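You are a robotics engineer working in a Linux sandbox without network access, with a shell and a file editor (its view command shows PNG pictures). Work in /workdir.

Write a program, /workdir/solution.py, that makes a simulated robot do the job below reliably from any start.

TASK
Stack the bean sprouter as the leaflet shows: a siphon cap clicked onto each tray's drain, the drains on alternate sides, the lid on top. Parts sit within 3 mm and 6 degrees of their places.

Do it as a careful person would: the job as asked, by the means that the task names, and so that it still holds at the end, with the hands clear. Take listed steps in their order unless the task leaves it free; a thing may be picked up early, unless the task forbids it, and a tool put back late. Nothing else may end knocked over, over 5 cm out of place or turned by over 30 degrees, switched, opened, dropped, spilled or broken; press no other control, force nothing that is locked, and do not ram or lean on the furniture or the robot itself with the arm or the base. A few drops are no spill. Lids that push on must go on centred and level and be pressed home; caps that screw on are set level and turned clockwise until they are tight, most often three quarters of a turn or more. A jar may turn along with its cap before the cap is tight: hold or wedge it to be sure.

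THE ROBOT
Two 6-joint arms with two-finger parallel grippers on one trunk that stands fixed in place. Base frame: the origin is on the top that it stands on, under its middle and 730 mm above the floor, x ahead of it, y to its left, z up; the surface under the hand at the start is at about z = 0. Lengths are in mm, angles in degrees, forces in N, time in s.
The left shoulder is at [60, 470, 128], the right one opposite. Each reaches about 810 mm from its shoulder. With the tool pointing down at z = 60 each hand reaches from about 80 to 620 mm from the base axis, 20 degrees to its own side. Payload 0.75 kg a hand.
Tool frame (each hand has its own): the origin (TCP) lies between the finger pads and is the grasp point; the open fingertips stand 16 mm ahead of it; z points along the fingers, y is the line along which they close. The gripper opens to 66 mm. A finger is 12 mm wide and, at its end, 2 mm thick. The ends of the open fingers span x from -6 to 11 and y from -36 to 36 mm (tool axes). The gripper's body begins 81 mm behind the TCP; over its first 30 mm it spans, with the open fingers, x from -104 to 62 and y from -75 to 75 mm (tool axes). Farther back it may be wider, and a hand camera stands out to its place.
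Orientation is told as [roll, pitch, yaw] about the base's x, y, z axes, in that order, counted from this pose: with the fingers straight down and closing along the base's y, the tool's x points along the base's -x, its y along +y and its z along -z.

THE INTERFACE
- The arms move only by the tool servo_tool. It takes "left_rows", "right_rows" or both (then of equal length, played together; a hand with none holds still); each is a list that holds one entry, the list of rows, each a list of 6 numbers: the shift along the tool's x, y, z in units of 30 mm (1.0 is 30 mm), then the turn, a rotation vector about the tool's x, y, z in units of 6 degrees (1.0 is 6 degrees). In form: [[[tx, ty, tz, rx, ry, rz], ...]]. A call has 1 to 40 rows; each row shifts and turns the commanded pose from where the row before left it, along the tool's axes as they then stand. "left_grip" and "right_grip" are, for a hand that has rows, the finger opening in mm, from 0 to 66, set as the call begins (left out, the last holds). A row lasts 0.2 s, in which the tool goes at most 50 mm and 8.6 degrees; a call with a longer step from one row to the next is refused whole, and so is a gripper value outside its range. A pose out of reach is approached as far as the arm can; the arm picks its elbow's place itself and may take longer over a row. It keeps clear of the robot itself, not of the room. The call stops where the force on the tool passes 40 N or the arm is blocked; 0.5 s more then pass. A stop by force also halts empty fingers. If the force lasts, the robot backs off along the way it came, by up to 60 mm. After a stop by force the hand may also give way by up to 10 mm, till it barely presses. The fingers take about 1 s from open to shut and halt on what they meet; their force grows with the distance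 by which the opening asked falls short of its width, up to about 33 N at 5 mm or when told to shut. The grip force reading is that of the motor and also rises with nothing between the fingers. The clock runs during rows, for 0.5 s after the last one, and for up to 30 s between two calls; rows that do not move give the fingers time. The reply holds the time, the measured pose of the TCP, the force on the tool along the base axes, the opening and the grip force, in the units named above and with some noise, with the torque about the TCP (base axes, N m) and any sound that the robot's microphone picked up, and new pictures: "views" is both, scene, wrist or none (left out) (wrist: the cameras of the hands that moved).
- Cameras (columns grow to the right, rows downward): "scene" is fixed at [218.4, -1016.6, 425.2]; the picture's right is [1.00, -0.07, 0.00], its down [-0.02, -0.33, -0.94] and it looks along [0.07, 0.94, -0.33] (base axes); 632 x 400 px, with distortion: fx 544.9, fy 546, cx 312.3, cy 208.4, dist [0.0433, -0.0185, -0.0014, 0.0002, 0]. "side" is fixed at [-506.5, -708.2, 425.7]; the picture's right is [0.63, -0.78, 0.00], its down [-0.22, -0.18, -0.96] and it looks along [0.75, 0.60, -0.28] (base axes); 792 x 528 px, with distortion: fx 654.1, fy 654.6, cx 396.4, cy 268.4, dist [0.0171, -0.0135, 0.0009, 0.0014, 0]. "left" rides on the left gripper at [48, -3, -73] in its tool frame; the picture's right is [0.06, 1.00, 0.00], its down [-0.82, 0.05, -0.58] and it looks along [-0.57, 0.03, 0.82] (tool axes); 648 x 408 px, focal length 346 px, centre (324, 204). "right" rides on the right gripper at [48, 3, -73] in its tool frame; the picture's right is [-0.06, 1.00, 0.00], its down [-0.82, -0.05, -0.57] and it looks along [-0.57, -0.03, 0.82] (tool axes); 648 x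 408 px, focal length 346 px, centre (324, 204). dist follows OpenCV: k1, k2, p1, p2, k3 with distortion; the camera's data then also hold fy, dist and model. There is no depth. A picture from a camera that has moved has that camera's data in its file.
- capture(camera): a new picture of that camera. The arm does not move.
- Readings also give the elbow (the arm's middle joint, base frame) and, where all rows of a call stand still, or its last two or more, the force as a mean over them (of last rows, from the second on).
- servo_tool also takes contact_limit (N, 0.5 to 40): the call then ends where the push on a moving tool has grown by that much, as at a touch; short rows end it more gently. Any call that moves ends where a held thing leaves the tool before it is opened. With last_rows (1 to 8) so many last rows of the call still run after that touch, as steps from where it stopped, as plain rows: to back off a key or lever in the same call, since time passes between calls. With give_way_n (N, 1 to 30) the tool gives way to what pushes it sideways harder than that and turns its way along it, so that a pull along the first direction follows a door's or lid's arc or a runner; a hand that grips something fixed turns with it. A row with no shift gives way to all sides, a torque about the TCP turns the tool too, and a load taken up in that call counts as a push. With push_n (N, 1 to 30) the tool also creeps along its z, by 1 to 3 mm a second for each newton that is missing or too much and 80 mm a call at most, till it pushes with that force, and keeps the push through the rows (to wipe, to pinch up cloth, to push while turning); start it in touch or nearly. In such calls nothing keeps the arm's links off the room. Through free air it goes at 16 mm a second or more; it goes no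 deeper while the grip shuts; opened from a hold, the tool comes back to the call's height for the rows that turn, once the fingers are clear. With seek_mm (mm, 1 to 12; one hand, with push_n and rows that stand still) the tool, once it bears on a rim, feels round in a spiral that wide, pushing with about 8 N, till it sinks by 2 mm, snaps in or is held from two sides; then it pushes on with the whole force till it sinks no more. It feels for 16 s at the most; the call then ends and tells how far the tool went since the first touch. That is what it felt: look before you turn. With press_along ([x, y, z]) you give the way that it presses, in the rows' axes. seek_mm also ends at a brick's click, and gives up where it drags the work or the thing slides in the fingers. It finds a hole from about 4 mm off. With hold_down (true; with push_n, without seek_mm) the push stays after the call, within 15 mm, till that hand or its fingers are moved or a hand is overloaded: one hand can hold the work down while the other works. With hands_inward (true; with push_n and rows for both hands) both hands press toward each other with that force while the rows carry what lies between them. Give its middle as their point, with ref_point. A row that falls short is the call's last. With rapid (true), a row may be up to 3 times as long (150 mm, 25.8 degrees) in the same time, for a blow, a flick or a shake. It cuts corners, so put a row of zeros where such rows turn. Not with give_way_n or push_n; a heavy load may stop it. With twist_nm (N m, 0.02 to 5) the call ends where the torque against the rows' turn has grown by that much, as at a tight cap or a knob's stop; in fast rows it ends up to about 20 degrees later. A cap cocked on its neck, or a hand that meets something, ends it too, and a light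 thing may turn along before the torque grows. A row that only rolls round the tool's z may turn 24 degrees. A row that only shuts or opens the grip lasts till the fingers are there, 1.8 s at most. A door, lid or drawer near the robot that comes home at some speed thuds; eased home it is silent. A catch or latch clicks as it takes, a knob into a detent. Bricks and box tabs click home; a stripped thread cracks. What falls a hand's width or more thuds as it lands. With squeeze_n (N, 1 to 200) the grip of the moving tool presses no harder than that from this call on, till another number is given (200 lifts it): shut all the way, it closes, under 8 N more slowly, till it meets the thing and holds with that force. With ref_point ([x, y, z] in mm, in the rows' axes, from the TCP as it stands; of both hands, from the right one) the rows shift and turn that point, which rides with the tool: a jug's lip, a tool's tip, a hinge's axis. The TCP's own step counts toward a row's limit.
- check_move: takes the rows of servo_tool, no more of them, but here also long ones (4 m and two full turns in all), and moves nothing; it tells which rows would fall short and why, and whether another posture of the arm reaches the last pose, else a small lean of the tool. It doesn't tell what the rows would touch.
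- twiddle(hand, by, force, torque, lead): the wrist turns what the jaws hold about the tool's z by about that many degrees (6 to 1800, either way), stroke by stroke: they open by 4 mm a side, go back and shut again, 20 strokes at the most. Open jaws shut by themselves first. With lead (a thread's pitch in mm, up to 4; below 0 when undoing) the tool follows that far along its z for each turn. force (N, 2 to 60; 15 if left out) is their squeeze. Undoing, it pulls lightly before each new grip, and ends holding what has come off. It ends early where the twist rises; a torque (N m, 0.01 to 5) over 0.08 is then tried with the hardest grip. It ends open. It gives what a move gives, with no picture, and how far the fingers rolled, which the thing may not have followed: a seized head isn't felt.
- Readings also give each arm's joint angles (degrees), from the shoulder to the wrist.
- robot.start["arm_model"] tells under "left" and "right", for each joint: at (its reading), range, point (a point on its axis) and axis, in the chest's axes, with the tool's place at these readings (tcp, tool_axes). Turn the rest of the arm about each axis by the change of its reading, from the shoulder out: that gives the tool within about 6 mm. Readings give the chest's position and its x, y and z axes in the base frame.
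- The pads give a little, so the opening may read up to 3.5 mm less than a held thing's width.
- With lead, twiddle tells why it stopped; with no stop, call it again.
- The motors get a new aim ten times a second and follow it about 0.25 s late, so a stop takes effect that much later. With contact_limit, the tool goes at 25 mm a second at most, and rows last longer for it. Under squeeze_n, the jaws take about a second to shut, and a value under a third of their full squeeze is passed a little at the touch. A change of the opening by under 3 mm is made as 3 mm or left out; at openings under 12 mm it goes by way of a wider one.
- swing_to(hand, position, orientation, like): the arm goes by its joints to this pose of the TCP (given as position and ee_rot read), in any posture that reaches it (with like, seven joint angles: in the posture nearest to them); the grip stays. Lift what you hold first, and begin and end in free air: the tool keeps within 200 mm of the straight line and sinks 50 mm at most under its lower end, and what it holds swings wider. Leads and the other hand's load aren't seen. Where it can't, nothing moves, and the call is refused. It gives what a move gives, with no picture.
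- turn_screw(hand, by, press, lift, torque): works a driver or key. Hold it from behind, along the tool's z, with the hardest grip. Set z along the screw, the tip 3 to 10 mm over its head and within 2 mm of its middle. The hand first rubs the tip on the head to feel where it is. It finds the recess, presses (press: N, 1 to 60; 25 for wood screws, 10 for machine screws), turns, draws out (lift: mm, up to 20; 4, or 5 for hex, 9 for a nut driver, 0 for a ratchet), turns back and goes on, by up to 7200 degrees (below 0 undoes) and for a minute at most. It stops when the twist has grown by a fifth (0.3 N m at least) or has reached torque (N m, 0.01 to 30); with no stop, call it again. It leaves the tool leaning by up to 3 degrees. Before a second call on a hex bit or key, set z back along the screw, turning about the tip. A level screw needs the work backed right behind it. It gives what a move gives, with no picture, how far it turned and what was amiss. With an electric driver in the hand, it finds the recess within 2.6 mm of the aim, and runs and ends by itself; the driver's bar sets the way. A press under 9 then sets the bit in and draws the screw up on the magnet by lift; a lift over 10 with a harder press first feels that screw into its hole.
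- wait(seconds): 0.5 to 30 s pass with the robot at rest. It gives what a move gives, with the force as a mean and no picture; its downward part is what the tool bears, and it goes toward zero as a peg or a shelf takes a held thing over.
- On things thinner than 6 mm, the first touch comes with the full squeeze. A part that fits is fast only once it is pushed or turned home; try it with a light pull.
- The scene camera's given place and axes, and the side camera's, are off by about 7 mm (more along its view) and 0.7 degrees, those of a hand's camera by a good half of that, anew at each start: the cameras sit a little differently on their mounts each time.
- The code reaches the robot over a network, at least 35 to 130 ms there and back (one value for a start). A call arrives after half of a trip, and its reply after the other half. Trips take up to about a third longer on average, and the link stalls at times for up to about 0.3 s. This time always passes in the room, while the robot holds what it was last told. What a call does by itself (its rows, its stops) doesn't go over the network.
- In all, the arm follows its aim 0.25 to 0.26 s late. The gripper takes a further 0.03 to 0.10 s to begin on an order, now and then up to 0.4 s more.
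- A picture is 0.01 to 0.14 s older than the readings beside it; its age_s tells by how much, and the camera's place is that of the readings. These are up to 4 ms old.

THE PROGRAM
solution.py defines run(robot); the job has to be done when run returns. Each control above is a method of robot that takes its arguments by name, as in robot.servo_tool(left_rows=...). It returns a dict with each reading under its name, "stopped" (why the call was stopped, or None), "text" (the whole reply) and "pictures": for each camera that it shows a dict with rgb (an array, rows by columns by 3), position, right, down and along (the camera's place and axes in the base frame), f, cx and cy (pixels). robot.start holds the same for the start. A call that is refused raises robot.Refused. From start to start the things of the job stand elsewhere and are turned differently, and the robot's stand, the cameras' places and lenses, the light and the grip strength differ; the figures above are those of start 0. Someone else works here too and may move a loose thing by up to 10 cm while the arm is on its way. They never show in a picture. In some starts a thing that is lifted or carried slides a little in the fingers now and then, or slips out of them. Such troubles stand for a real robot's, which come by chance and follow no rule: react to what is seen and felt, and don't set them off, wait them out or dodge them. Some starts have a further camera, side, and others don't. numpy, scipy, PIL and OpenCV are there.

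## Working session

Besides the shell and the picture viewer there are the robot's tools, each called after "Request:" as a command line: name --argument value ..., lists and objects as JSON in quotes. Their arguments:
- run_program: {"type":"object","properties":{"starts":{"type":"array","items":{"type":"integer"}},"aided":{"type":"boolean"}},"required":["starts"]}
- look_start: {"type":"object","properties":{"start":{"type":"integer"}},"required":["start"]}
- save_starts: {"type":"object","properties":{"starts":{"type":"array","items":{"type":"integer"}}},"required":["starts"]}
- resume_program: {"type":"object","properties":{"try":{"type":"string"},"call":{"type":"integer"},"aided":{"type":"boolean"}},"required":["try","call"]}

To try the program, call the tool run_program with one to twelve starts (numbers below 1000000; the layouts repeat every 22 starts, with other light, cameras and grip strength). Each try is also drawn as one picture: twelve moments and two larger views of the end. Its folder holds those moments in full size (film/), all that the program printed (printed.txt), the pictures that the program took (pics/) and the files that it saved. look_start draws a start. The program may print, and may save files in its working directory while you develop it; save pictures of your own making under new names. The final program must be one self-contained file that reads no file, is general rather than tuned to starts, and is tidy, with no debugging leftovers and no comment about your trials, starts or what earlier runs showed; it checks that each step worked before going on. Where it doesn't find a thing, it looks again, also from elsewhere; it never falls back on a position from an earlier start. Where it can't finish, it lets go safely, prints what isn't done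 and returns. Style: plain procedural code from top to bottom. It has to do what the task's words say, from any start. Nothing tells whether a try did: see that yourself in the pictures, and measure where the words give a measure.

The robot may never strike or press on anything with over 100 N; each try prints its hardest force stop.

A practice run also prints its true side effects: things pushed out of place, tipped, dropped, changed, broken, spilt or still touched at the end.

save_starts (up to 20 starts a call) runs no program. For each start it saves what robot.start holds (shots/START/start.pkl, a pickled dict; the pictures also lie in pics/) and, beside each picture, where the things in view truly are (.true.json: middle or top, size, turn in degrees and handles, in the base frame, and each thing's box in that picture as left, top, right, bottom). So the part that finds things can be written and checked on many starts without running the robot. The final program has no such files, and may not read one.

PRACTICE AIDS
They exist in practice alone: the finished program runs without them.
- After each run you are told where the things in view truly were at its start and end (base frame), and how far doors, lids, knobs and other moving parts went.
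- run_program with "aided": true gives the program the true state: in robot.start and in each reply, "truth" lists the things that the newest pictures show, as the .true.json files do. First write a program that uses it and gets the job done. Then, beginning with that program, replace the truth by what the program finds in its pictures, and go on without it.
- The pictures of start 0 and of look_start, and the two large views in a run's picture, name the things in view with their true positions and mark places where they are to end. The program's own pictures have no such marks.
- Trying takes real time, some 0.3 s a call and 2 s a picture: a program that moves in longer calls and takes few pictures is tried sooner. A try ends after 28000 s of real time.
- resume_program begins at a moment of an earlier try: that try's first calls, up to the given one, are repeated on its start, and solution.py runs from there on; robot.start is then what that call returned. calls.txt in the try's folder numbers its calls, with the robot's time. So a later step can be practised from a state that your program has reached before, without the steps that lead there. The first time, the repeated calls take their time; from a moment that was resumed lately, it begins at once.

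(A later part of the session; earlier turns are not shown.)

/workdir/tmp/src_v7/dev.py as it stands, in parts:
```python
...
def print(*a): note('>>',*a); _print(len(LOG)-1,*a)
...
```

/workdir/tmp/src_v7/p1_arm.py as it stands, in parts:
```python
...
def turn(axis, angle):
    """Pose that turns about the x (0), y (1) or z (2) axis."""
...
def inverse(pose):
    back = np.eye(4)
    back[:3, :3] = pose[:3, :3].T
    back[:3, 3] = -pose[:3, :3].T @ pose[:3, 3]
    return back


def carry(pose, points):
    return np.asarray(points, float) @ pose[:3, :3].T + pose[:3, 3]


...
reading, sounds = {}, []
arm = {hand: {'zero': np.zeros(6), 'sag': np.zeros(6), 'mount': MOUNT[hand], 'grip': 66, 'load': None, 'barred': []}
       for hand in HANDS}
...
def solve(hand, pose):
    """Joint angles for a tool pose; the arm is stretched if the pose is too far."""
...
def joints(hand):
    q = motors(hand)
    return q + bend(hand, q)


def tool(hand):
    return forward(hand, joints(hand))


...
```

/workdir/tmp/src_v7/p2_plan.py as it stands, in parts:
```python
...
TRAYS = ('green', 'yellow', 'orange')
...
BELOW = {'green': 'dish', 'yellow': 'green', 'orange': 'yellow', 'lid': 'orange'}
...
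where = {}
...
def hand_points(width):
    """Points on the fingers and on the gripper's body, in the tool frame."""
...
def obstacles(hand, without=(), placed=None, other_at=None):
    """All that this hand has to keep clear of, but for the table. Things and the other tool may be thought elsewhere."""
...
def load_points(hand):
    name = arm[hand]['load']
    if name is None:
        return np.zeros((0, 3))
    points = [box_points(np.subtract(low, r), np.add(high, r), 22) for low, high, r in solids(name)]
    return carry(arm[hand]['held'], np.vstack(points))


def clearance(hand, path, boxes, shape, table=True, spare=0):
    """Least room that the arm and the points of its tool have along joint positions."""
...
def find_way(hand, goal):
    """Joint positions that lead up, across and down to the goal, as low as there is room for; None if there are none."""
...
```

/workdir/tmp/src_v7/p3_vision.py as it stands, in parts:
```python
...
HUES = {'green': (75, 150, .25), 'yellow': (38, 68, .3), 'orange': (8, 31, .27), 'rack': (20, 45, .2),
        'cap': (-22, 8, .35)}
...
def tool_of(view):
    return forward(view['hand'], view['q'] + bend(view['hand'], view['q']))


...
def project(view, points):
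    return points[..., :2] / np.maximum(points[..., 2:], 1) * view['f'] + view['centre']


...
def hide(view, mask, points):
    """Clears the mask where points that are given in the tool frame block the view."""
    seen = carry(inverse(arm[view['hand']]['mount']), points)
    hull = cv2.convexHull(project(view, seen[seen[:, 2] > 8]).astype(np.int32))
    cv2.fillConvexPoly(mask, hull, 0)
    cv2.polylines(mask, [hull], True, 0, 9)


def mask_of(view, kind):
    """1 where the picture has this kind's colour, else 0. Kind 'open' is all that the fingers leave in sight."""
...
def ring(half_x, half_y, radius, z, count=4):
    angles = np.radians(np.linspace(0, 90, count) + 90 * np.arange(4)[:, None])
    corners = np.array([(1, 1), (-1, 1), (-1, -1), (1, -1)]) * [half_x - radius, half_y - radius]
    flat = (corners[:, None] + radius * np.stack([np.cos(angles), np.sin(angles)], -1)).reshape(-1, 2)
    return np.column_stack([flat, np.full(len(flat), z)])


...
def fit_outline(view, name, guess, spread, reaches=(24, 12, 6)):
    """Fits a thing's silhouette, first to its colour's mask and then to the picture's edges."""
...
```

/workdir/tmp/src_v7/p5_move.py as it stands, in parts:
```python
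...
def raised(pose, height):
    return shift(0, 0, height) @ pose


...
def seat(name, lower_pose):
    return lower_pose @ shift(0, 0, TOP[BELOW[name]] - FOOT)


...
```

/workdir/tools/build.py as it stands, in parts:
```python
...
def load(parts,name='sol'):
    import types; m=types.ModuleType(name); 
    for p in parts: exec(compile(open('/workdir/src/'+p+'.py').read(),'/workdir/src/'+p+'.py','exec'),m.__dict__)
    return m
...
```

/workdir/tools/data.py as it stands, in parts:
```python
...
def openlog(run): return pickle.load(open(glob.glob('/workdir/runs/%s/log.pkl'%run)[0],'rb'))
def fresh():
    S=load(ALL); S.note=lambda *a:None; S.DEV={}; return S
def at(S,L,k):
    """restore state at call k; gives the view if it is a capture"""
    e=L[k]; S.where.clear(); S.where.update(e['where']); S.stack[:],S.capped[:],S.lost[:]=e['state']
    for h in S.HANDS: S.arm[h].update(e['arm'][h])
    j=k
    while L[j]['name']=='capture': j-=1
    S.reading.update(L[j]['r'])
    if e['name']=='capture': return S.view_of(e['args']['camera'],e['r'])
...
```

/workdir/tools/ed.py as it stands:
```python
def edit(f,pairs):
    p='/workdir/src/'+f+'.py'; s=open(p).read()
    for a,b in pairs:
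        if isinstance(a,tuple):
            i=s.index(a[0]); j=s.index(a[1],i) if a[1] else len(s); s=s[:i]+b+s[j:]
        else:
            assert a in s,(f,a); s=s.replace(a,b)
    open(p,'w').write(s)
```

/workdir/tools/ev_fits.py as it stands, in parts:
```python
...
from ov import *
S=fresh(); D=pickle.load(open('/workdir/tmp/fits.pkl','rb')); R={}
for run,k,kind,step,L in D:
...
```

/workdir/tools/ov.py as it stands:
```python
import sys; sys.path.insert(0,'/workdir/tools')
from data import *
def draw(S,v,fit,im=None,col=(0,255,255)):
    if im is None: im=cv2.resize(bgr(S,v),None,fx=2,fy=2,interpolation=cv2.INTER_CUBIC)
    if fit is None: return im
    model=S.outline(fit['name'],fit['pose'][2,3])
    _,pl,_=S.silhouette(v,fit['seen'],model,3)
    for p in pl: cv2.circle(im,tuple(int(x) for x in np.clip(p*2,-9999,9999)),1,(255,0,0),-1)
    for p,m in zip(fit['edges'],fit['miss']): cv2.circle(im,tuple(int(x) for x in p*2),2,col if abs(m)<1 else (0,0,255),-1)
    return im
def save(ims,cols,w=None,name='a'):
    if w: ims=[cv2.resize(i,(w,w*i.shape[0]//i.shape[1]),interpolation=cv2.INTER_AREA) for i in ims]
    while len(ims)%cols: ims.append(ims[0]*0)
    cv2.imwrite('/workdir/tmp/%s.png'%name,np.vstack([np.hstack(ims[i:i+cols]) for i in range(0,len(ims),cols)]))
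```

```bash
cd /workdir; export OMP_NUM_THREADS=1; cat > tmp/e.py <<'E'
import sys; sys.path.insert(0,'/workdir/tools')
from ed import edit
edit('p3_vision',[
("""            mask = ((hue - low) % 360 < high - low) & (saturation > least) & (value > .1)
""","""            mask = ((hue - low) % 360 < high - low) & (saturation > least) & (value > .1)
            if kind in TRAYS:
                pale_rim = (hue > low) & (hue < high + 9) & (saturation > .15) & (value > .7)
                mask |= pale_rim & (cv2.dilate(mask.astype(np.uint8), np.ones((13, 13))) > 0)
"""),
("""    seen = carry(inverse(arm[view['hand']]['mount']), points)
    hull = cv2.convexHull(project(view, seen[seen[:, 2] > 8]).astype(np.int32))
    cv2.fillConvexPoly(mask, hull, 0)
    cv2.polylines(mask, [hull], True, 0, 9)
""","""    seen = carry(inverse(arm[view['hand']]['mount']), points)
    if (seen[:, 2] > 8).any():
        hull = cv2.convexHull(project(view, seen[seen[:, 2] > 8]).astype(np.int32))
        cv2.fillConvexPoly(mask, hull, 0)
        cv2.polylines(mask, [hull], True, 0, 9)
"""),
("def band_share(view, kind, region):","def band_share(view, kind, region, free):"),
("< 10) * mask_of(view, 'open')\n","< 10) * free\n"),
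("def strays(view, name, places, z):","def strays(view, name, places, z, free):"),
("band_share(view, 'table', inside) + weight * band_share(view, name, 1 - inside) > .07","band_share(view, 'table', inside, free) + weight * band_share(view, name, 1 - inside, free) > .07"),
("mask_of(view, name), mask_of(view, 'open')\n    pose = prior","mask_of(view, name), mask_of(view, 'open').copy()\n    if name in ('yellow', 'orange') and 'rack' in where:\n        hide(view, free, carry(inverse(tool_of(view)) @ where['rack'], ring(73, 23, 1, 5, 2)))\n    pose = prior"),
("strays(view, name, places, guess[2, 3]):","strays(view, name, places, guess[2, 3], free):"),
])
E
python3 tmp/e.py; python3 tools/ev_fits.py new old
```

```text
look green 29 none 0 match [0.53 0.7  0.9 ] rms [1.27 1.66 0.32 0.3  0.41 0.17]
look yellow 24 none 0 match [0.72 0.84 0.96] rms [1.03 1.17 0.31 0.22 0.26 0.09]
look orange 29 none 0 match [0.8  0.89 0.97] rms [0.81 0.79 0.33 0.4  0.52 0.21]
above green 29 none 5 match [0.95 0.97 0.99] rms [1.94 1.02 0.75 0.34 0.28 0.23]
above yellow 24 none 1 match [0.93 0.96 0.99] rms [1.09 1.42 0.79 0.25 0.16 0.16]
above orange 29 none 0 match [0.72 0.85 0.99] rms [1.28 1.54 0.62 0.45 0.35 0.24]
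ref green 23 none 0 match [0.89 0.92 0.98] rms [1.06 0.79 0.65 0.1  0.1  0.15]
ref yellow 25 none 0 match [0.82 0.89 0.95] rms [0.92 0.76 1.5  0.08 0.06 0.25]
ref orange 23 none 0 match [0.71 0.74 0.87] rms [1.54 1.35 1.43 0.07 0.09 0.22]
tray green 63 none 0 match [0.28 0.79 0.95] rms [1.81 0.88 1.23 0.13 0.26 0.46]
tray yellow 48 none 0 match [0.75 0.8  0.97] rms [1.01 0.86 1.33 0.13 0.15 0.26]
tray orange 48 none 0 match [0.55 0.67 0.91] rms [1.17 1.17 1.56 0.2  0.34 0.35]
('033_start72', 201) ('tray', 'green') (array([-0.29, -0.95,  1.22]), np.float64(0.67)) -> (array([-0.22, -0.95,  1.21]), np.float64(0.98))
('033_start72', 409) ('tray', 'orange') (array([-1.42, -3.76,  1.19]), np.float64(0.89)) -> (array([-1.41, -3.76,  1.19]), np.float64(0.72))
('033_start73', 375) ('tray', 'orange') (array([0.79, 1.87, 2.01]), np.float64(0.76)) -> (array([2.22, 2.  , 2.25]), np.float64(0.84))
('033_start73', 386) ('tray', 'orange') (array([-0.65, -0.09,  2.24]), np.float64(0.81)) -> (array([1.03, 0.1 , 2.63]), np.float64(0.83))
('033_start73', 398) ('tray', 'orange') (array([-0.38,  0.06,  1.88]), np.float64(0.93)) -> (array([2.01, 0.08, 2.38]), np.float64(0.8))
('033_start76', 253) ('above', 'orange') (array([-0.64,  1.12,  0.85]), np.float64(0.89)) -> (array([-0.44,  1.14,  0.81]), np.float64(1.01))
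('033_start77', 151) ('tray', 'green') (array([0.95, 0.19, 0.28]), np.float64(0.61)) -> (array([0.97, 0.2 , 0.27]), np.float64(0.97))
('033_start77', 366) ('tray', 'orange') (array([-1.35, -0.63,  0.52]), np.float64(0.89)) -> (array([-0.01, -0.7 ,  1.08]), np.float64(0.61))
('033_start77', 379) ('tray', 'orange') (array([-0.74, -0.14,  0.75]), np.float64(0.81)) -> (array([ 0.75, -0.37,  1.38]), np.float64(0.55))
('033_start79', 412) ('ref', 'orange') (array([0.81, 0.  , 1.28]), np.float64(0.77)) -> (array([0.84, 0.06, 0.99]), np.float64(0.91))
('033_start80', 114) ('tray', 'green') (array([ 0.9 , -1.23,  1.2 ]), np.float64(0.75)) -> (array([ 0.91, -1.23,  1.2 ]), np.float64(0.96))
('033_start80', 126) ('tray', 'green') (array([-0.28,  0.1 ,  1.26]), np.float64(0.73)) -> (array([-0.23,  0.06,  1.26]), np.float64(0.97))
('033_start80', 298) ('tray', 'orange') (array([ 0.05, -1.19,  1.47]), np.float64(0.89)) -> (array([ 2.3 , -1.18,  2.42]), np.float64(0.61))
('033_start82', 156) ('tray', 'green') (array([ 0.83, -1.61,  2.1 ]), np.float64(0.87)) -> (array([ 0.73, -1.57,  2.11]), np.float64(1.0))
('033_start82', 167) ('tray', 'green') (array([-0.22, -0.19,  2.08]), np.float64(0.84)) -> (array([-0.22, -0.2 ,  2.07]), np.float64(0.99))
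('033_start86', 139) ('tray', 'green') (array([-1.87, -0.59,  0.64]), np.float64(0.81)) -> (array([-0.59, -0.44,  1.14]), np.float64(0.87))
('033_start86', 238) ('tray', 'yellow') (array([-1.93, -0.09,  0.55]), np.float64(0.79)) -> (array([-0.52,  0.03,  1.01]), np.float64(0.97))
('033_start86', 260) ('tray', 'yellow') (array([-0.76,  1.07,  0.83]), np.float64(0.68)) -> (array([-0.18,  0.23,  1.04]), np.float64(0.98))
('034_start100', 66) ('above', 'green') (array([-0.35,  1.05,  1.  ]), np.float64(0.75)) -> (array([-0.55,  0.99,  1.1 ]), np.float64(1.0))
('034_start100', 294) ('above', 'orange') (array([-1.62, -1.51,  1.21]), np.float64(0.86)) -> (array([-0.56, -1.54,  0.06]), np.float64(0.98))
('034_start100', 372) ('tray', 'orange') (array([-0.29, -0.11,  1.09]), np.float64(0.95)) -> (array([-0.24, -0.09,  1.1 ]), np.float64(0.71))
('034_start103', 145) ('tray', 'green') (array([ 0.16, -0.66,  1.4 ]), np.float64(0.82)) -> (array([ 0.14, -0.64,  1.4 ]), np.float64(0.97))
('034_start103', 178) ('tray', 'green') (array([ 0.62, -0.1 ,  1.52]), np.float64(0.76)) -> (array([ 0.59, -0.1 ,  1.52]), np.float64(0.97))
('034_start103', 395) ('tray', 'orange') (array([0.01, 0.38, 1.37]), np.float64(1.0)) -> (array([1.29, 0.34, 1.38]), np.float64(1.0))
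('034_start70', 188) ('tray', 'green') (array([-2.26, -0.4 ,  0.  ]), np.float64(0.83)) -> (array([-1.13, -0.41,  0.5 ]), np.float64(0.91))
('034_start70', 318) ('tray', 'yellow') (array([-0.24, -0.85,  0.83]), np.float64(0.68)) -> (array([ 1.28, -0.96,  1.46]), np.float64(0.89))
('034_start70', 337) ('above', 'orange') None -> (array([-4.07,  2.43, -0.98]), np.float64(0.87))
('034_start70', 353) ('above', 'orange') None -> (array([-2.28,  2.04, -0.18]), np.float64(0.78))
('034_start70', 368) ('above', 'orange') None -> (array([ 0.47,  4.28, -0.62]), np.float64(0.72))
('034_start70', 383) ('above', 'orange') None -> (array([-1.33,  2.4 ,  0.23]), np.float64(0.79))
('034_start70', 486) ('tray', 'orange') (array([-4.18,  1.59,  1.53]), np.float64(0.34)) -> (array([-4.3 ,  1.45,  1.68]), np.float64(0.86))
('034_start70', 496) ('tray', 'orange') (array([ 1.77, -0.84, -3.85]), np.float64(0.57)) -> (array([-1.27, -1.46,  1.63]), np.float64(0.94))
('034_start77', 145) ('tray', 'green') (array([ 0.39, -0.29,  0.18]), np.float64(0.81)) -> (array([ 0.43, -0.28,  0.18]), np.float64(0.98))
('034_start77', 156) ('tray', 'green') (array([0.12, 0.24, 0.2 ]), np.float64(0.68)) -> (array([0.11, 0.23, 0.2 ]), np.float64(0.95))
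('034_start79', 144) ('tray', 'green') (array([-2.33,  0.73,  1.35]), np.float64(0.69)) -> (array([-0.78,  0.68,  1.93]), np.float64(0.72))
('034_start79', 307) ('ref', 'yellow') (array([-0.85, -0.88,  4.17]), np.float64(0.77)) -> (array([-0.78, -0.93,  4.12]), np.float64(0.94))
('034_start84', 148) ('tray', 'green') (array([-0.53, -0.52,  0.82]), np.float64(0.76)) -> (array([ 0.81, -0.39,  1.31]), np.float64(0.79))
('034_start88', 131) ('tray', 'green') (array([-0.21, -0.59,  0.44]), np.float64(0.78)) -> (array([-0.24, -0.57,  0.42]), np.float64(0.93))
('034_start89', 146) ('tray', 'green') (array([-1.83,  0.22,  0.64]), np.float64(0.77)) -> (array([-0.1 ,  0.3 ,  1.21]), np.float64(0.91))
('034_start89', 156) ('tray', 'green') (array([-2.35,  1.08,  0.56]), np.float64(0.73)) -> (array([-0.53,  1.08,  1.24]), np.float64(0.89))
('034_start90', 272) ('tray', 'yellow') (array([ 0.04, -0.61, -0.21]), np.float64(0.53)) -> (array([-0.58, -1.04,  1.03]), np.float64(0.93))
('034_start90', 285) ('tray', 'yellow') (array([-1.57, -0.16, -0.15]), np.float64(0.64)) -> (array([-2.22, -0.58,  0.96]), np.float64(0.79))
('034_start90', 427) ('ref', 'orange') (array([-0.83, -0.12, -0.06]), np.float64(0.72)) -> (array([ 1.04,  0.34, -0.88]), np.float64(0.73))
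('034_start91', 378) ('tray', 'orange') (array([0.15, 0.46, 0.85]), np.float64(0.84)) -> (array([2.47, 0.38, 1.79]), np.float64(0.81))
('034_start93', 423) ('ref', 'orange') (array([ 0.74, -1.04,  0.55]), np.float64(0.92)) -> (array([ 0.29, -0.25,  1.01]), np.float64(0.72))
('034_start97', 388) ('ref', 'orange') (array([-0.21, -0.45,  0.42]), np.float64(0.87)) -> (array([-3.72, -2.42,  2.38]), np.float64(0.75))
```

```bash
cd /workdir; export OMP_NUM_THREADS=1; cat > tools/ev_show.py <<'E'
import sys; sys.path.insert(0,'/workdir/tools')
from ov import *
S=fresh(); D=pickle.load(open('/workdir/tmp/fits.pkl','rb')); ims=[]
for run,k,kind,step,L in D:
    if '%s:%d'%(run,k) not in sys.argv: continue
    name=[n for n in ('green','yellow','orange','lid') if n in step][0]
    v=at(S,L,1)
    if kind=='ref': name=S.BELOW[name]
    if kind=='tray' and S.arm[v['hand']]['load']: S.hide(v,S.mask_of(v,'open'),S.load_points(v['hand']))
    sp,re={'look':((15,15,.3 if S.where[name][2,3]<3 else 2,.5,.5,8),(45,24,12,6)),'above':((8,8,2,1,1,4),(20,10,6)),'ref':((8,8,3,.15,.15,5),(24,12,6)),'tray':((8,8,2,.5,.5,3),(40,20,10,6))}[kind]
    f=S.fit_outline(v,name,S.where[name],sp,re)
    im=draw(S,v,f); cv2.putText(im,'%s:%d'%(run,k),(5,30),0,1,(255,255,255),2)
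    ims+=[im,cv2.cvtColor(cv2.resize((S.mask_of(v,name)*255).astype(np.uint8),None,fx=2,fy=2),cv2.COLOR_GRAY2BGR)]
save(ims,2,800)
E
python3 tools/ev_show.py 033_start77:366 033_start80:298 034_start97:388 034_start93:423
```

```text
(no output)
```

View /workdir/tmp/a.png

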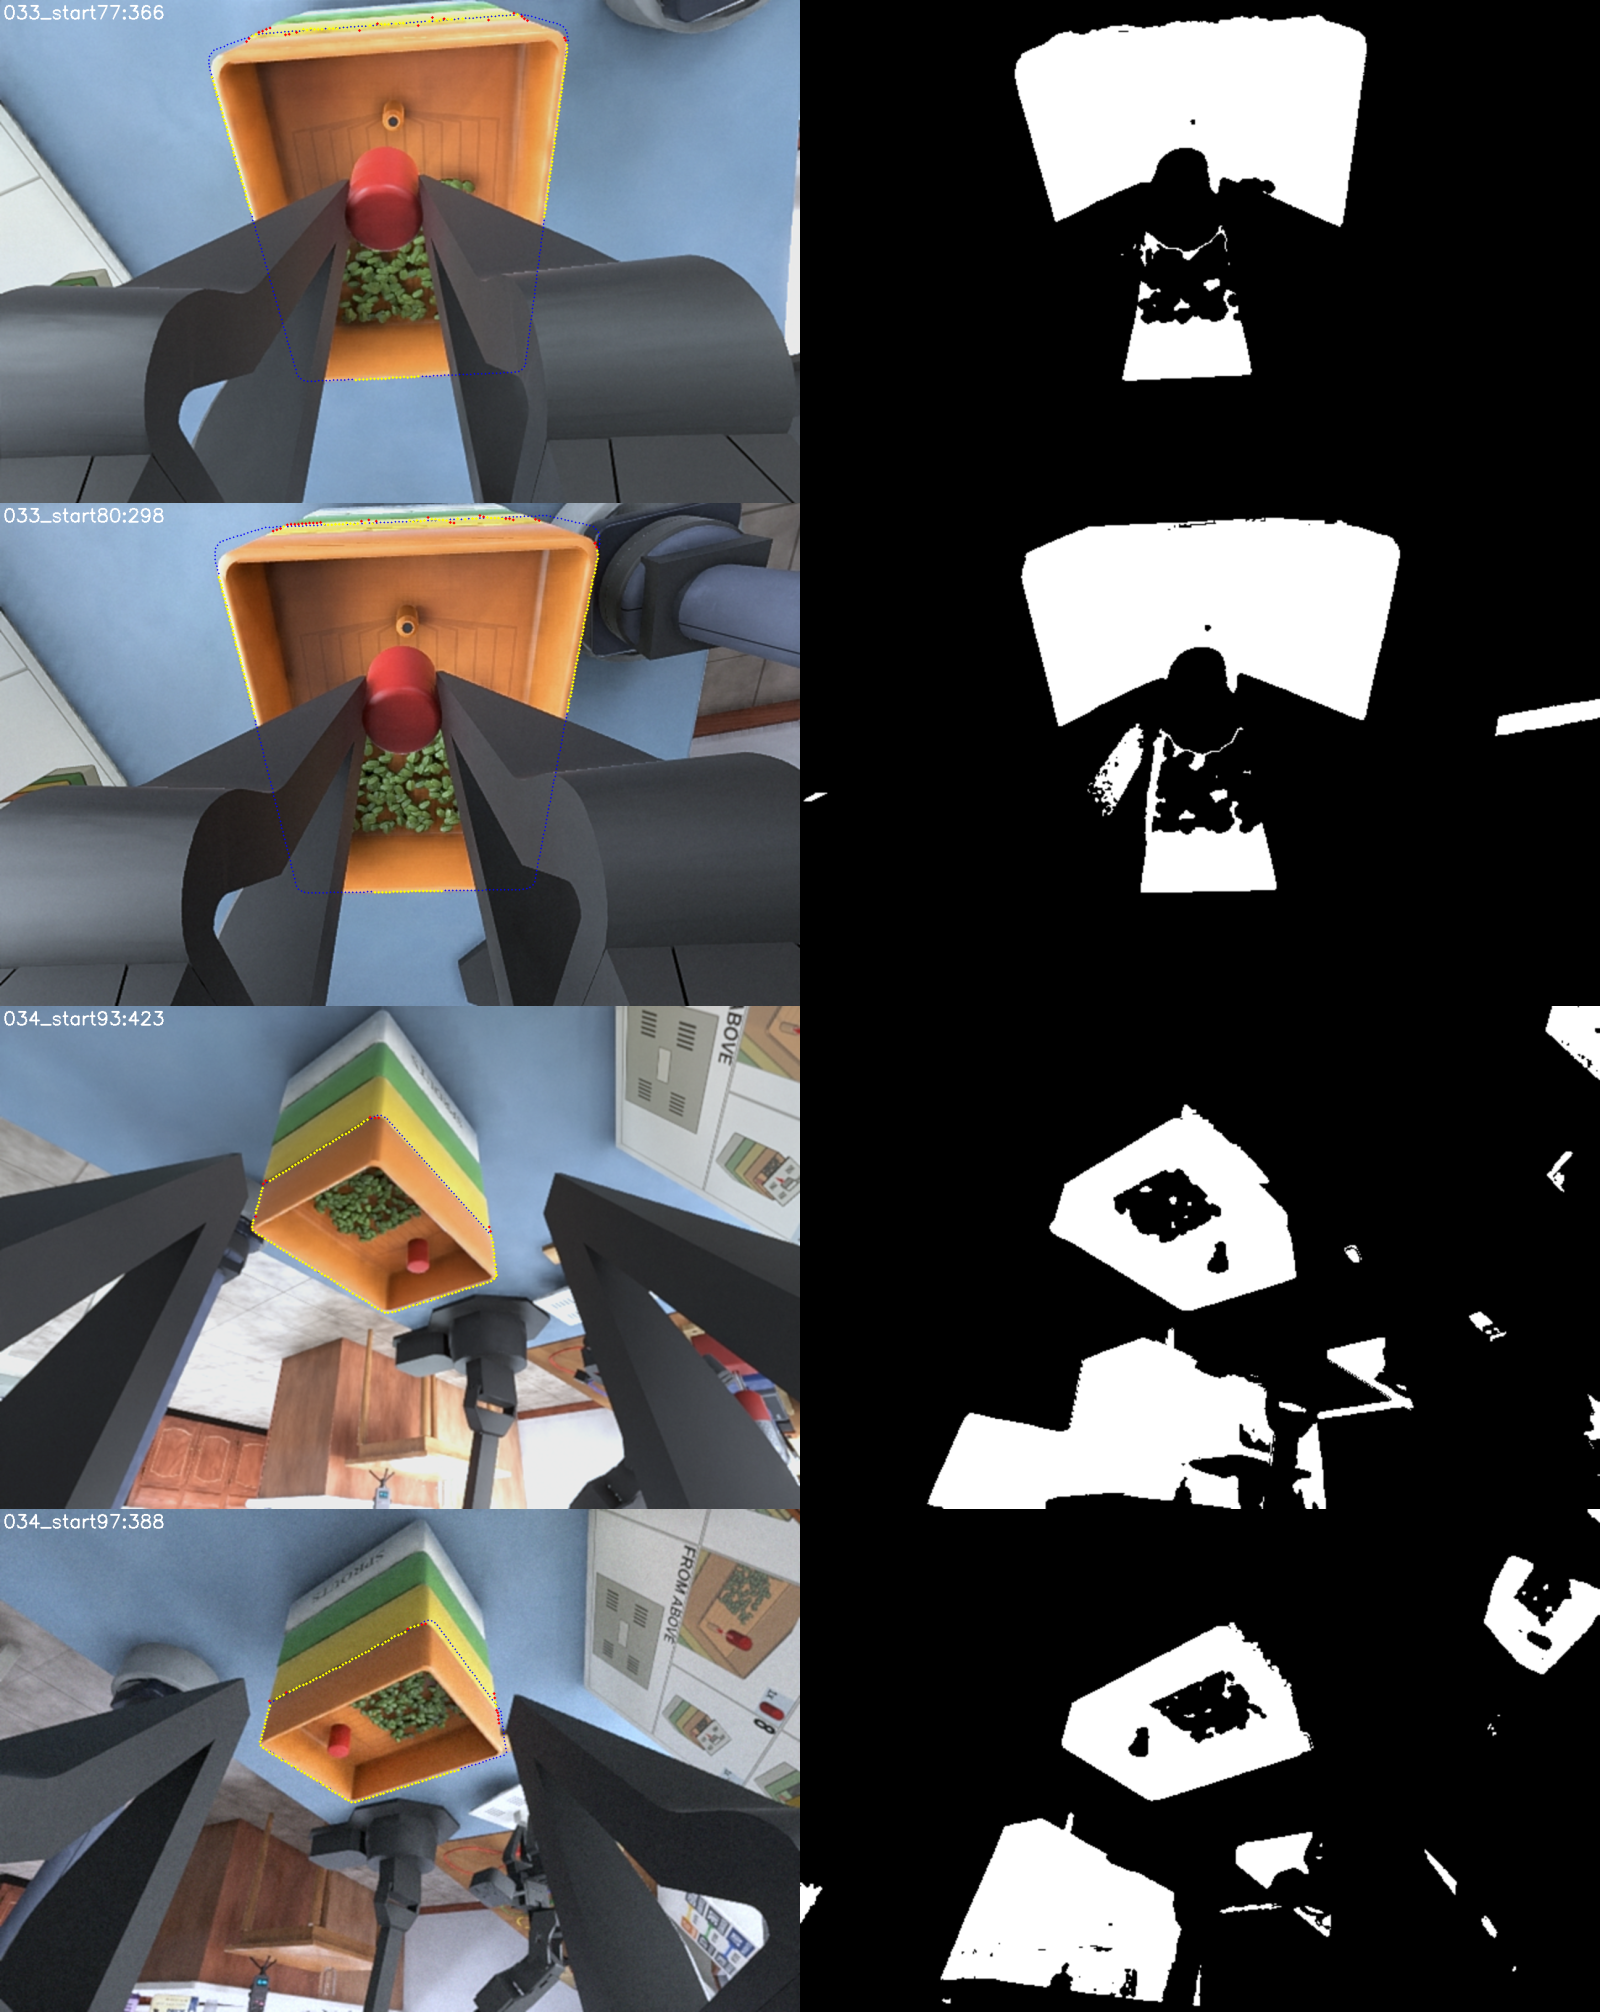

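```bash
cd /workdir; export OMP_NUM_THREADS=1; cat > tmp/e.py <<'E'
import sys; sys.path.insert(0,'/workdir/tools')
from ed import edit
edit('p3_vision',[
("(hue < high + 9) & (saturation > .15) & (value > .7)","(hue < HUES[kind][1] + 6) & (saturation > .15) & (saturation < .5) & (value > .7)"),
])
E
python3 tmp/e.py; python3 tools/ev_fits.py new old | grep -v "'green')\|'yellow')"; python3 tools/ev_fits.py new old | grep  "'green')\|'yellow')" | wc -l
```

```text
look green 29 none 0 match [0.54 0.69 0.9 ] rms [1.27 1.66 0.32 0.3  0.42 0.18]
look yellow 24 none 0 match [0.72 0.83 0.96] rms [1.03 1.17 0.31 0.22 0.26 0.09]
look orange 29 none 0 match [0.8  0.89 0.97] rms [0.81 0.79 0.33 0.4  0.52 0.21]
above green 29 none 5 match [0.95 0.96 0.99] rms [1.94 1.02 0.75 0.34 0.29 0.23]
above yellow 24 none 1 match [0.93 0.96 0.99] rms [1.09 1.42 0.79 0.25 0.16 0.16]
above orange 29 none 0 match [0.62 0.82 0.99] rms [1.4  1.57 0.63 0.44 0.36 0.26]
ref green 23 none 0 match [0.89 0.92 0.99] rms [1.07 0.8  0.64 0.1  0.09 0.15]
ref yellow 25 none 0 match [0.81 0.89 0.95] rms [0.92 0.76 1.5  0.08 0.06 0.25]
ref orange 23 none 0 match [0.64 0.79 0.9 ] rms [1.33 1.27 1.3  0.08 0.11 0.23]
tray green 63 none 0 match [0.28 0.79 0.93] rms [1.83 0.87 1.23 0.13 0.27 0.46]
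tray yellow 48 none 0 match [0.75 0.81 0.96] rms [1.01 0.86 1.33 0.12 0.15 0.26]
tray orange 48 none 0 match [0.55 0.76 0.93] rms [1.02 1.17 1.46 0.18 0.24 0.34]
('033_start76', 253) ('above', 'orange') (array([-0.64,  1.12,  0.85]), np.float64(0.89)) -> (array([-0.44,  1.14,  0.81]), np.float64(1.01))
('033_start79', 412) ('ref', 'orange') (array([0.81, 0.  , 1.28]), np.float64(0.77)) -> (array([0.84, 0.01, 0.99]), np.float64(0.9))
('033_start86', 367) ('tray', 'orange') (array([-0.76,  0.3 ,  1.05]), np.float64(0.55)) -> (array([-1.94,  0.15,  0.59]), np.float64(0.55))
('034_start100', 294) ('above', 'orange') (array([-1.62, -1.51,  1.21]), np.float64(0.86)) -> (array([-0.56, -1.54,  0.06]), np.float64(0.98))
('034_start103', 395) ('tray', 'orange') (array([0.01, 0.38, 1.37]), np.float64(1.0)) -> (array([1.29, 0.34, 1.38]), np.float64(1.0))
('034_start70', 337) ('above', 'orange') None -> (array([-3.77,  2.43, -0.95]), np.float64(0.83))
('034_start70', 353) ('above', 'orange') None -> (array([-2.28,  2.03, -0.16]), np.float64(0.77))
('034_start70', 368) ('above', 'orange') None -> (array([-3.53,  4.57, -0.96]), np.float64(0.62))
('034_start70', 383) ('above', 'orange') None -> (array([-1.31,  2.43,  0.21]), np.float64(0.76))
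('034_start70', 486) ('tray', 'orange') (array([-4.18,  1.59,  1.53]), np.float64(0.34)) -> (array([-4.3 ,  1.45,  1.68]), np.float64(0.75))
('034_start70', 496) ('tray', 'orange') (array([ 1.77, -0.84, -3.85]), np.float64(0.57)) -> (array([-1.27, -1.47,  1.63]), np.float64(0.91))
23
```

```bash
cd /workdir; export OMP_NUM_THREADS=1; python3 - <<'E'
import pickle,numpy as np
np.set_printoptions(precision=1,suppress=True)
R=pickle.load(open('tmp/fits_new.pkl','rb'))
for k,(kind,name,f) in R.items():
    if not f or f[1]<.7: print('%s:%d'%k,kind,name,f and (f[0],round(f[1],2)))
E
```

```text
033_start70:51 above green None
033_start70:333 tray green (array([-9.6, -1.4, -0.1,  0. , -0.1,  3. ]), np.float64(0.28))
033_start74:53 above green None
033_start76:340 tray orange (array([ 0.2,  0.7,  0.8,  0.1,  0. , -0.2]), np.float64(0.65))
033_start77:48 look green (array([-0.5, -0.6, -0.2,  0.1,  0.3,  0.1]), np.float64(0.69))
033_start84:48 look green (array([-1.3,  5.4, -0.2, -0.1,  0. ,  0.1]), np.float64(0.54))
033_start84:51 above green None
033_start86:48 look green (array([ 2.4,  1.6, -0.3, -0.4,  1.3,  0.5]), np.float64(0.68))
033_start86:354 tray orange (array([-0.4,  0.3,  0.8,  0. , -0.7, -0.2]), np.float64(0.62))
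033_start86:367 tray orange (array([-1.9,  0.1,  0.6,  0.2, -0.8,  0.1]), np.float64(0.55))
033_start86:391 ref orange (array([-0.4, -0.4, -1.4,  0. , -0. , -0. ]), np.float64(0.64))
034_start100:51 above green None
034_start70:368 above orange (array([-3.5,  4.6, -1. ,  0.2, -0.1, -0.6]), np.float64(0.62))
034_start79:72 look green (array([ 2.6, -0.2, -0.7,  0.4,  0.4,  0.4]), np.float64(0.69))
034_start79:144 tray green (array([-0.8,  0.7,  1.9,  0. ,  0.1, -0. ]), np.float64(0.66))
034_start79:152 tray green (array([-2. ,  0.8,  1.4,  0.1, -0.5,  0.2]), np.float64(0.68))
034_start89:51 above green None
034_start90:168 above yellow None
```

```bash
cd /workdir; export OMP_NUM_THREADS=1; python3 tools/ev_show.py 033_start84:48 033_start86:367 033_start86:391 033_start86:48; grep -A2 "above None" runs/033_start{70,74,84}/notes.txt runs/034_start{100,89,90}/notes.txt | grep "found\|above" | cut -c1-120; grep -B2 -A4 "^282 " runs/034_start79/notes.txt
```

```text
runs/033_start70/notes.txt:51 above None
runs/033_start70/notes.txt-61 found green [269.2 183.5 -0.5] 7.276095749455018 0.5373836719025279 1.597620429396656
runs/033_start74/notes.txt:53 above None
runs/033_start74/notes.txt-66 found green [118.1 109.5 -0.6] -129.05720675247298 0.40878242526500563 1.5343719221470884
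runs/033_start84/notes.txt:51 above None
runs/033_start84/notes.txt-62 found green [251.8 186.2 0.7] 155.36479183020472 0.39487665423065543 1.2534872416084992
runs/034_start100/notes.txt:51 above None
runs/034_start100/notes.txt-61 found green [242.6 165.2 0.7] 8.1903408346892 0.43995047241632457 1.7261145332745134
runs/034_start89/notes.txt:51 above None
runs/034_start89/notes.txt-60 found green [257.8 278.9 0.5] -29.697783691167288 0.7258600039594256 1.5601452296114768
runs/034_start90/notes.txt:168 above None
runs/034_start90/notes.txt-178 found yellow [327.8 313.2 0.2] 46.403817952262756 0.4813302214482589 1.4673788252682143
274 above [-0.8 0.2 0.2 0.7 0.4 0.3] 0.99 0.5
280 grip orange 2.5 [-0.4 -0.6 0.3]
282 ref [ 1.1 -0.8 1.4 -0.1 -0.1 0.1] 0.94 0.91
282 >> Trying again: the right hand has no free way.
295 look orange [ 0.3 -0.1 -0. -0.1 -0.2 -0.5] 0.99 0.97 2.0
295 plan right 14 [ 0. -53.5 35. ] 30
298 above [-0.8 -0.2 0.3 0.8 0.6 0.4] 0.99 0.5
305 grip orange 2.5 [-0.1 0.3 0.2]
```

View /workdir/tmp/a.png

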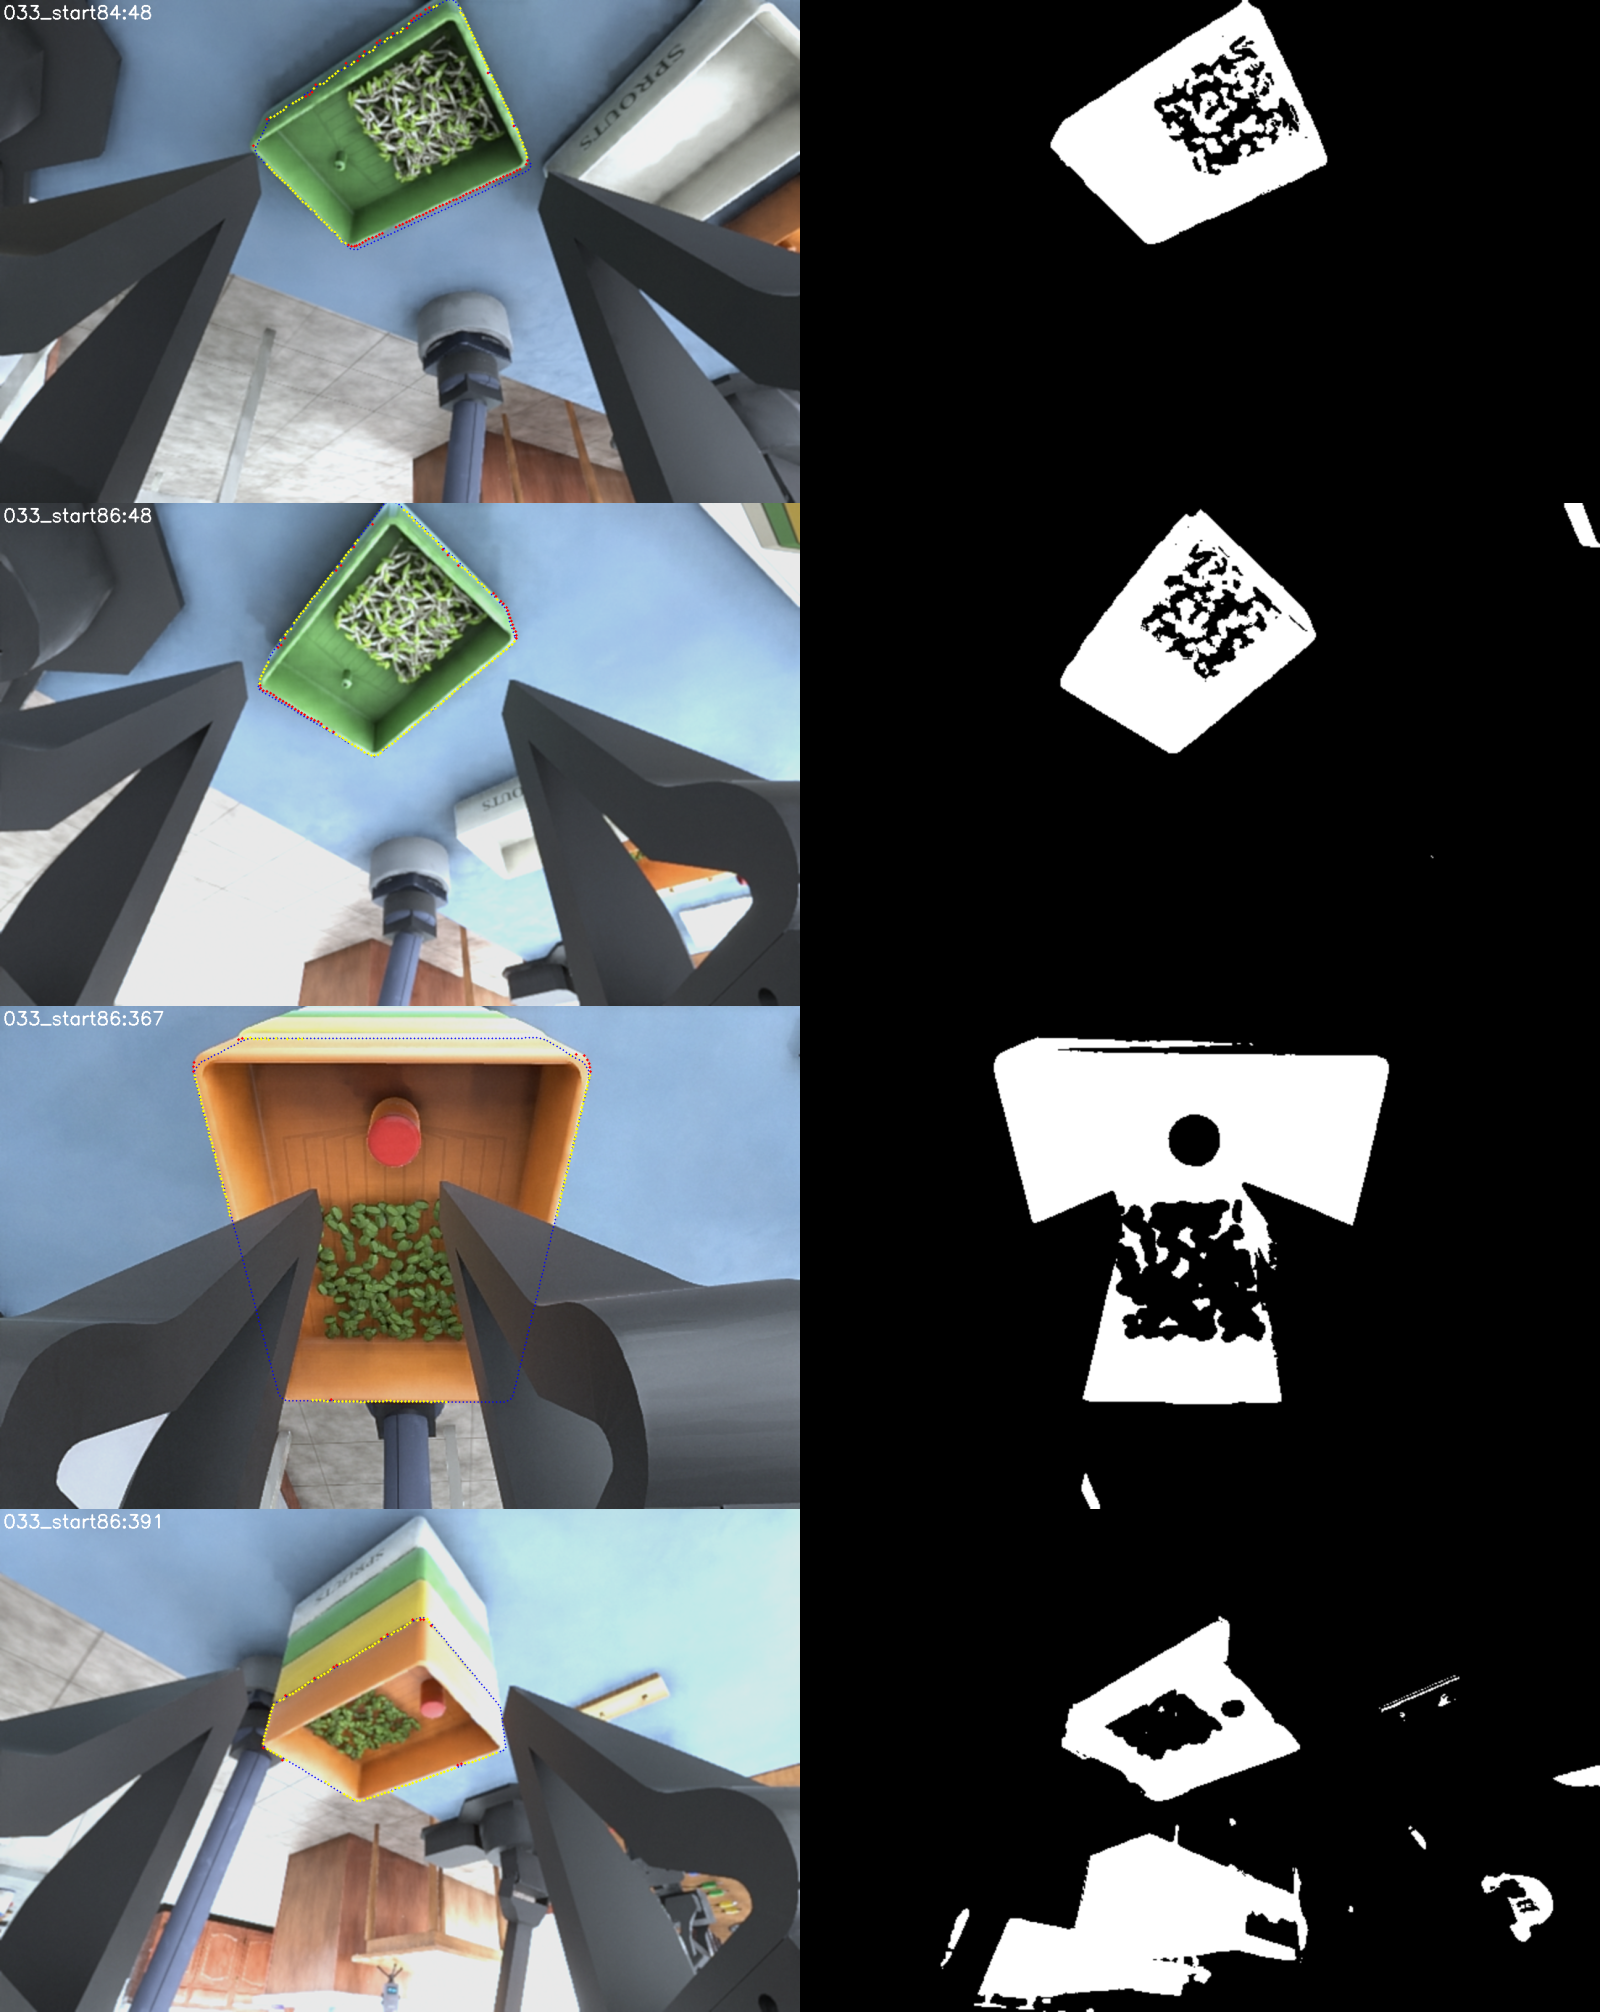

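```bash
cd /workdir; export OMP_NUM_THREADS=1; grep -B6 "^282 " runs/034_start79/notes.txt | head; cat > tmp/t.py <<'E'
import sys; sys.path.insert(0,'/workdir/tools')
from ov import *
S=fresh(); L=openlog('034_start79')
at(S,L,283); 
for h in S.HANDS: S.arm[h].update(L[282]['arm'][h])
S.reading.update(L[281]['r'])
print({n:p[:3,3] for n,p in S.where.items()})
goal=S.seat('orange',S.where['yellow'])@S.turn(2,180); held=S.arm['right']['held']
boxes=S.obstacles('right'); shape=np.vstack([S.hand_points(3),S.load_points('right')])
for z in (0,15,32,35):
    q=S.solve('right',S.raised(goal,z)@S.inverse(held)); print(z,q,S.clearance('right',[q],boxes,shape))
print(S.joints('right'),S.clearance('right',[S.joints('right')],boxes,shape),S.tool('right')[:3,3],S.tool('left')[:3,3])
w=S.find_way('right',S.raised(goal,32)@S.inverse(held)); print(w is None)
pose=S.tool('right')
for z in range(0,200,15):
    q=S.solve('right',S.raised(pose,z)); print(z,q,S.clearance('right',[q],boxes,shape))
for z in range(32,120,15):
    q=S.solve('right',S.raised(goal,z)@S.inverse(held)); print(z,q,S.clearance('right',[q],boxes,shape))
E
python3 tmp/t.py
```

```text
266 pressed 3 [-0.6 -1.7 -4.6] {'' 'snap'} [2.3 2.8 17.0] None T[ 0. 0.6 -15.5] t0
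267 == stack the orange tray
271 look orange [ 0.5 -0. 0. -0.7 -0.7 -0.1] 0.99 0.99 2.0
271 plan right 14 [ 0. -53.5 35. ] 30
274 above [-0.8 0.2 0.2 0.7 0.4 0.3] 0.99 0.5
280 grip orange 2.5 [-0.4 -0.6 0.3]
282 ref [ 1.1 -0.8 1.4 -0.1 -0.1 0.1] 0.94 0.91
282 >> Trying again: the right hand has no free way.
{'green': array([285.96,  -5.81,  39.  ]), 'yellow': array([285.96,  -5.81,  79.  ]), 'orange': array([ 275.18, -154.19,    0.04]), 'dish': array([285.96,  -5.81,   0.  ]), 'lid': array([ 425.7, -301.5,    0. ]), 'leaflet': array([532., 104.,   0.]), 'rack': array([ 276., -280.,    0.]), 'cap2': array([ 163.99, -357.15,    8.75])}
0 [  77.03   39.59   48.08  -29.62   86.85 -100.22] -1.6120438317557273e-13
15 [  77.03   39.92   44.61  -29.57   89.58 -101.77] 9.0
32 [  77.03   40.72   39.89  -29.61   92.99 -103.7 ] 25.999999999999773
35 [  77.03   40.92   38.95  -29.63   93.64 -104.07] 28.999999999999602
[ 39.13  18.68 101.78  18.4   83.23  35.8 ] 22.096846110857655 [ 281.14 -209.35   66.94] [331.74 168.92 261.46]
False
0 [ 39.13  18.68 101.78  18.4   83.23  35.8 ] 22.09684611085767
15 [ 39.13  17.31 100.65  18.33  85.6   36.59] 37.096846110857754
30 [39.13 16.04 99.38 18.28 88.   37.39] 39.297015774298615
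45 [39.13 14.89 97.96 18.27 90.44 38.19] 39.29701577429864
60 [39.13 13.86 96.41 18.3  92.9  39.01] 39.572082639348835
75 [39.13 12.94 94.71 18.36 95.38 39.83] 39.84714950439888
90 [39.13 12.14 92.86 18.45 97.89 40.67] 39.9787032224663
105 [ 39.13  11.47  90.86  18.59 100.42  41.53] 40.34502932672264
120 [ 39.13  10.93  88.71  18.77 102.98  42.42] 43.85880782762533
135 [ 39.13  10.51  86.39  18.99 105.57  43.33] 51.602159537998894
150 [ 39.13  10.23  83.9   19.27 108.19  44.28] 62.06424666351483
165 [ 39.13  10.09  81.22  19.6  110.85  45.27] 74.10235191162387
180 [ 39.13  10.09  78.35  20.   113.54  46.32] 87.06518479713132
195 [ 39.13  10.26  75.25  20.47 116.29  47.44] 99.0
32 [  77.03   40.72   39.89  -29.61   92.99 -103.7 ] 25.999999999999773
47 [  77.03   41.98   34.67  -29.77   96.43 -105.68] 41.00000000000017
62 [  77.03   44.23   27.49  -30.14  100.7  -108.16] 50.83282629304726
77 [  77.03   51.02   11.23  -31.43  108.85 -113.17] -50
92 [  77.03   49.78   11.23  -31.65  109.9  -113.86] -50
107 [  77.03   48.57   11.23  -31.89  110.93 -114.54] -50
```

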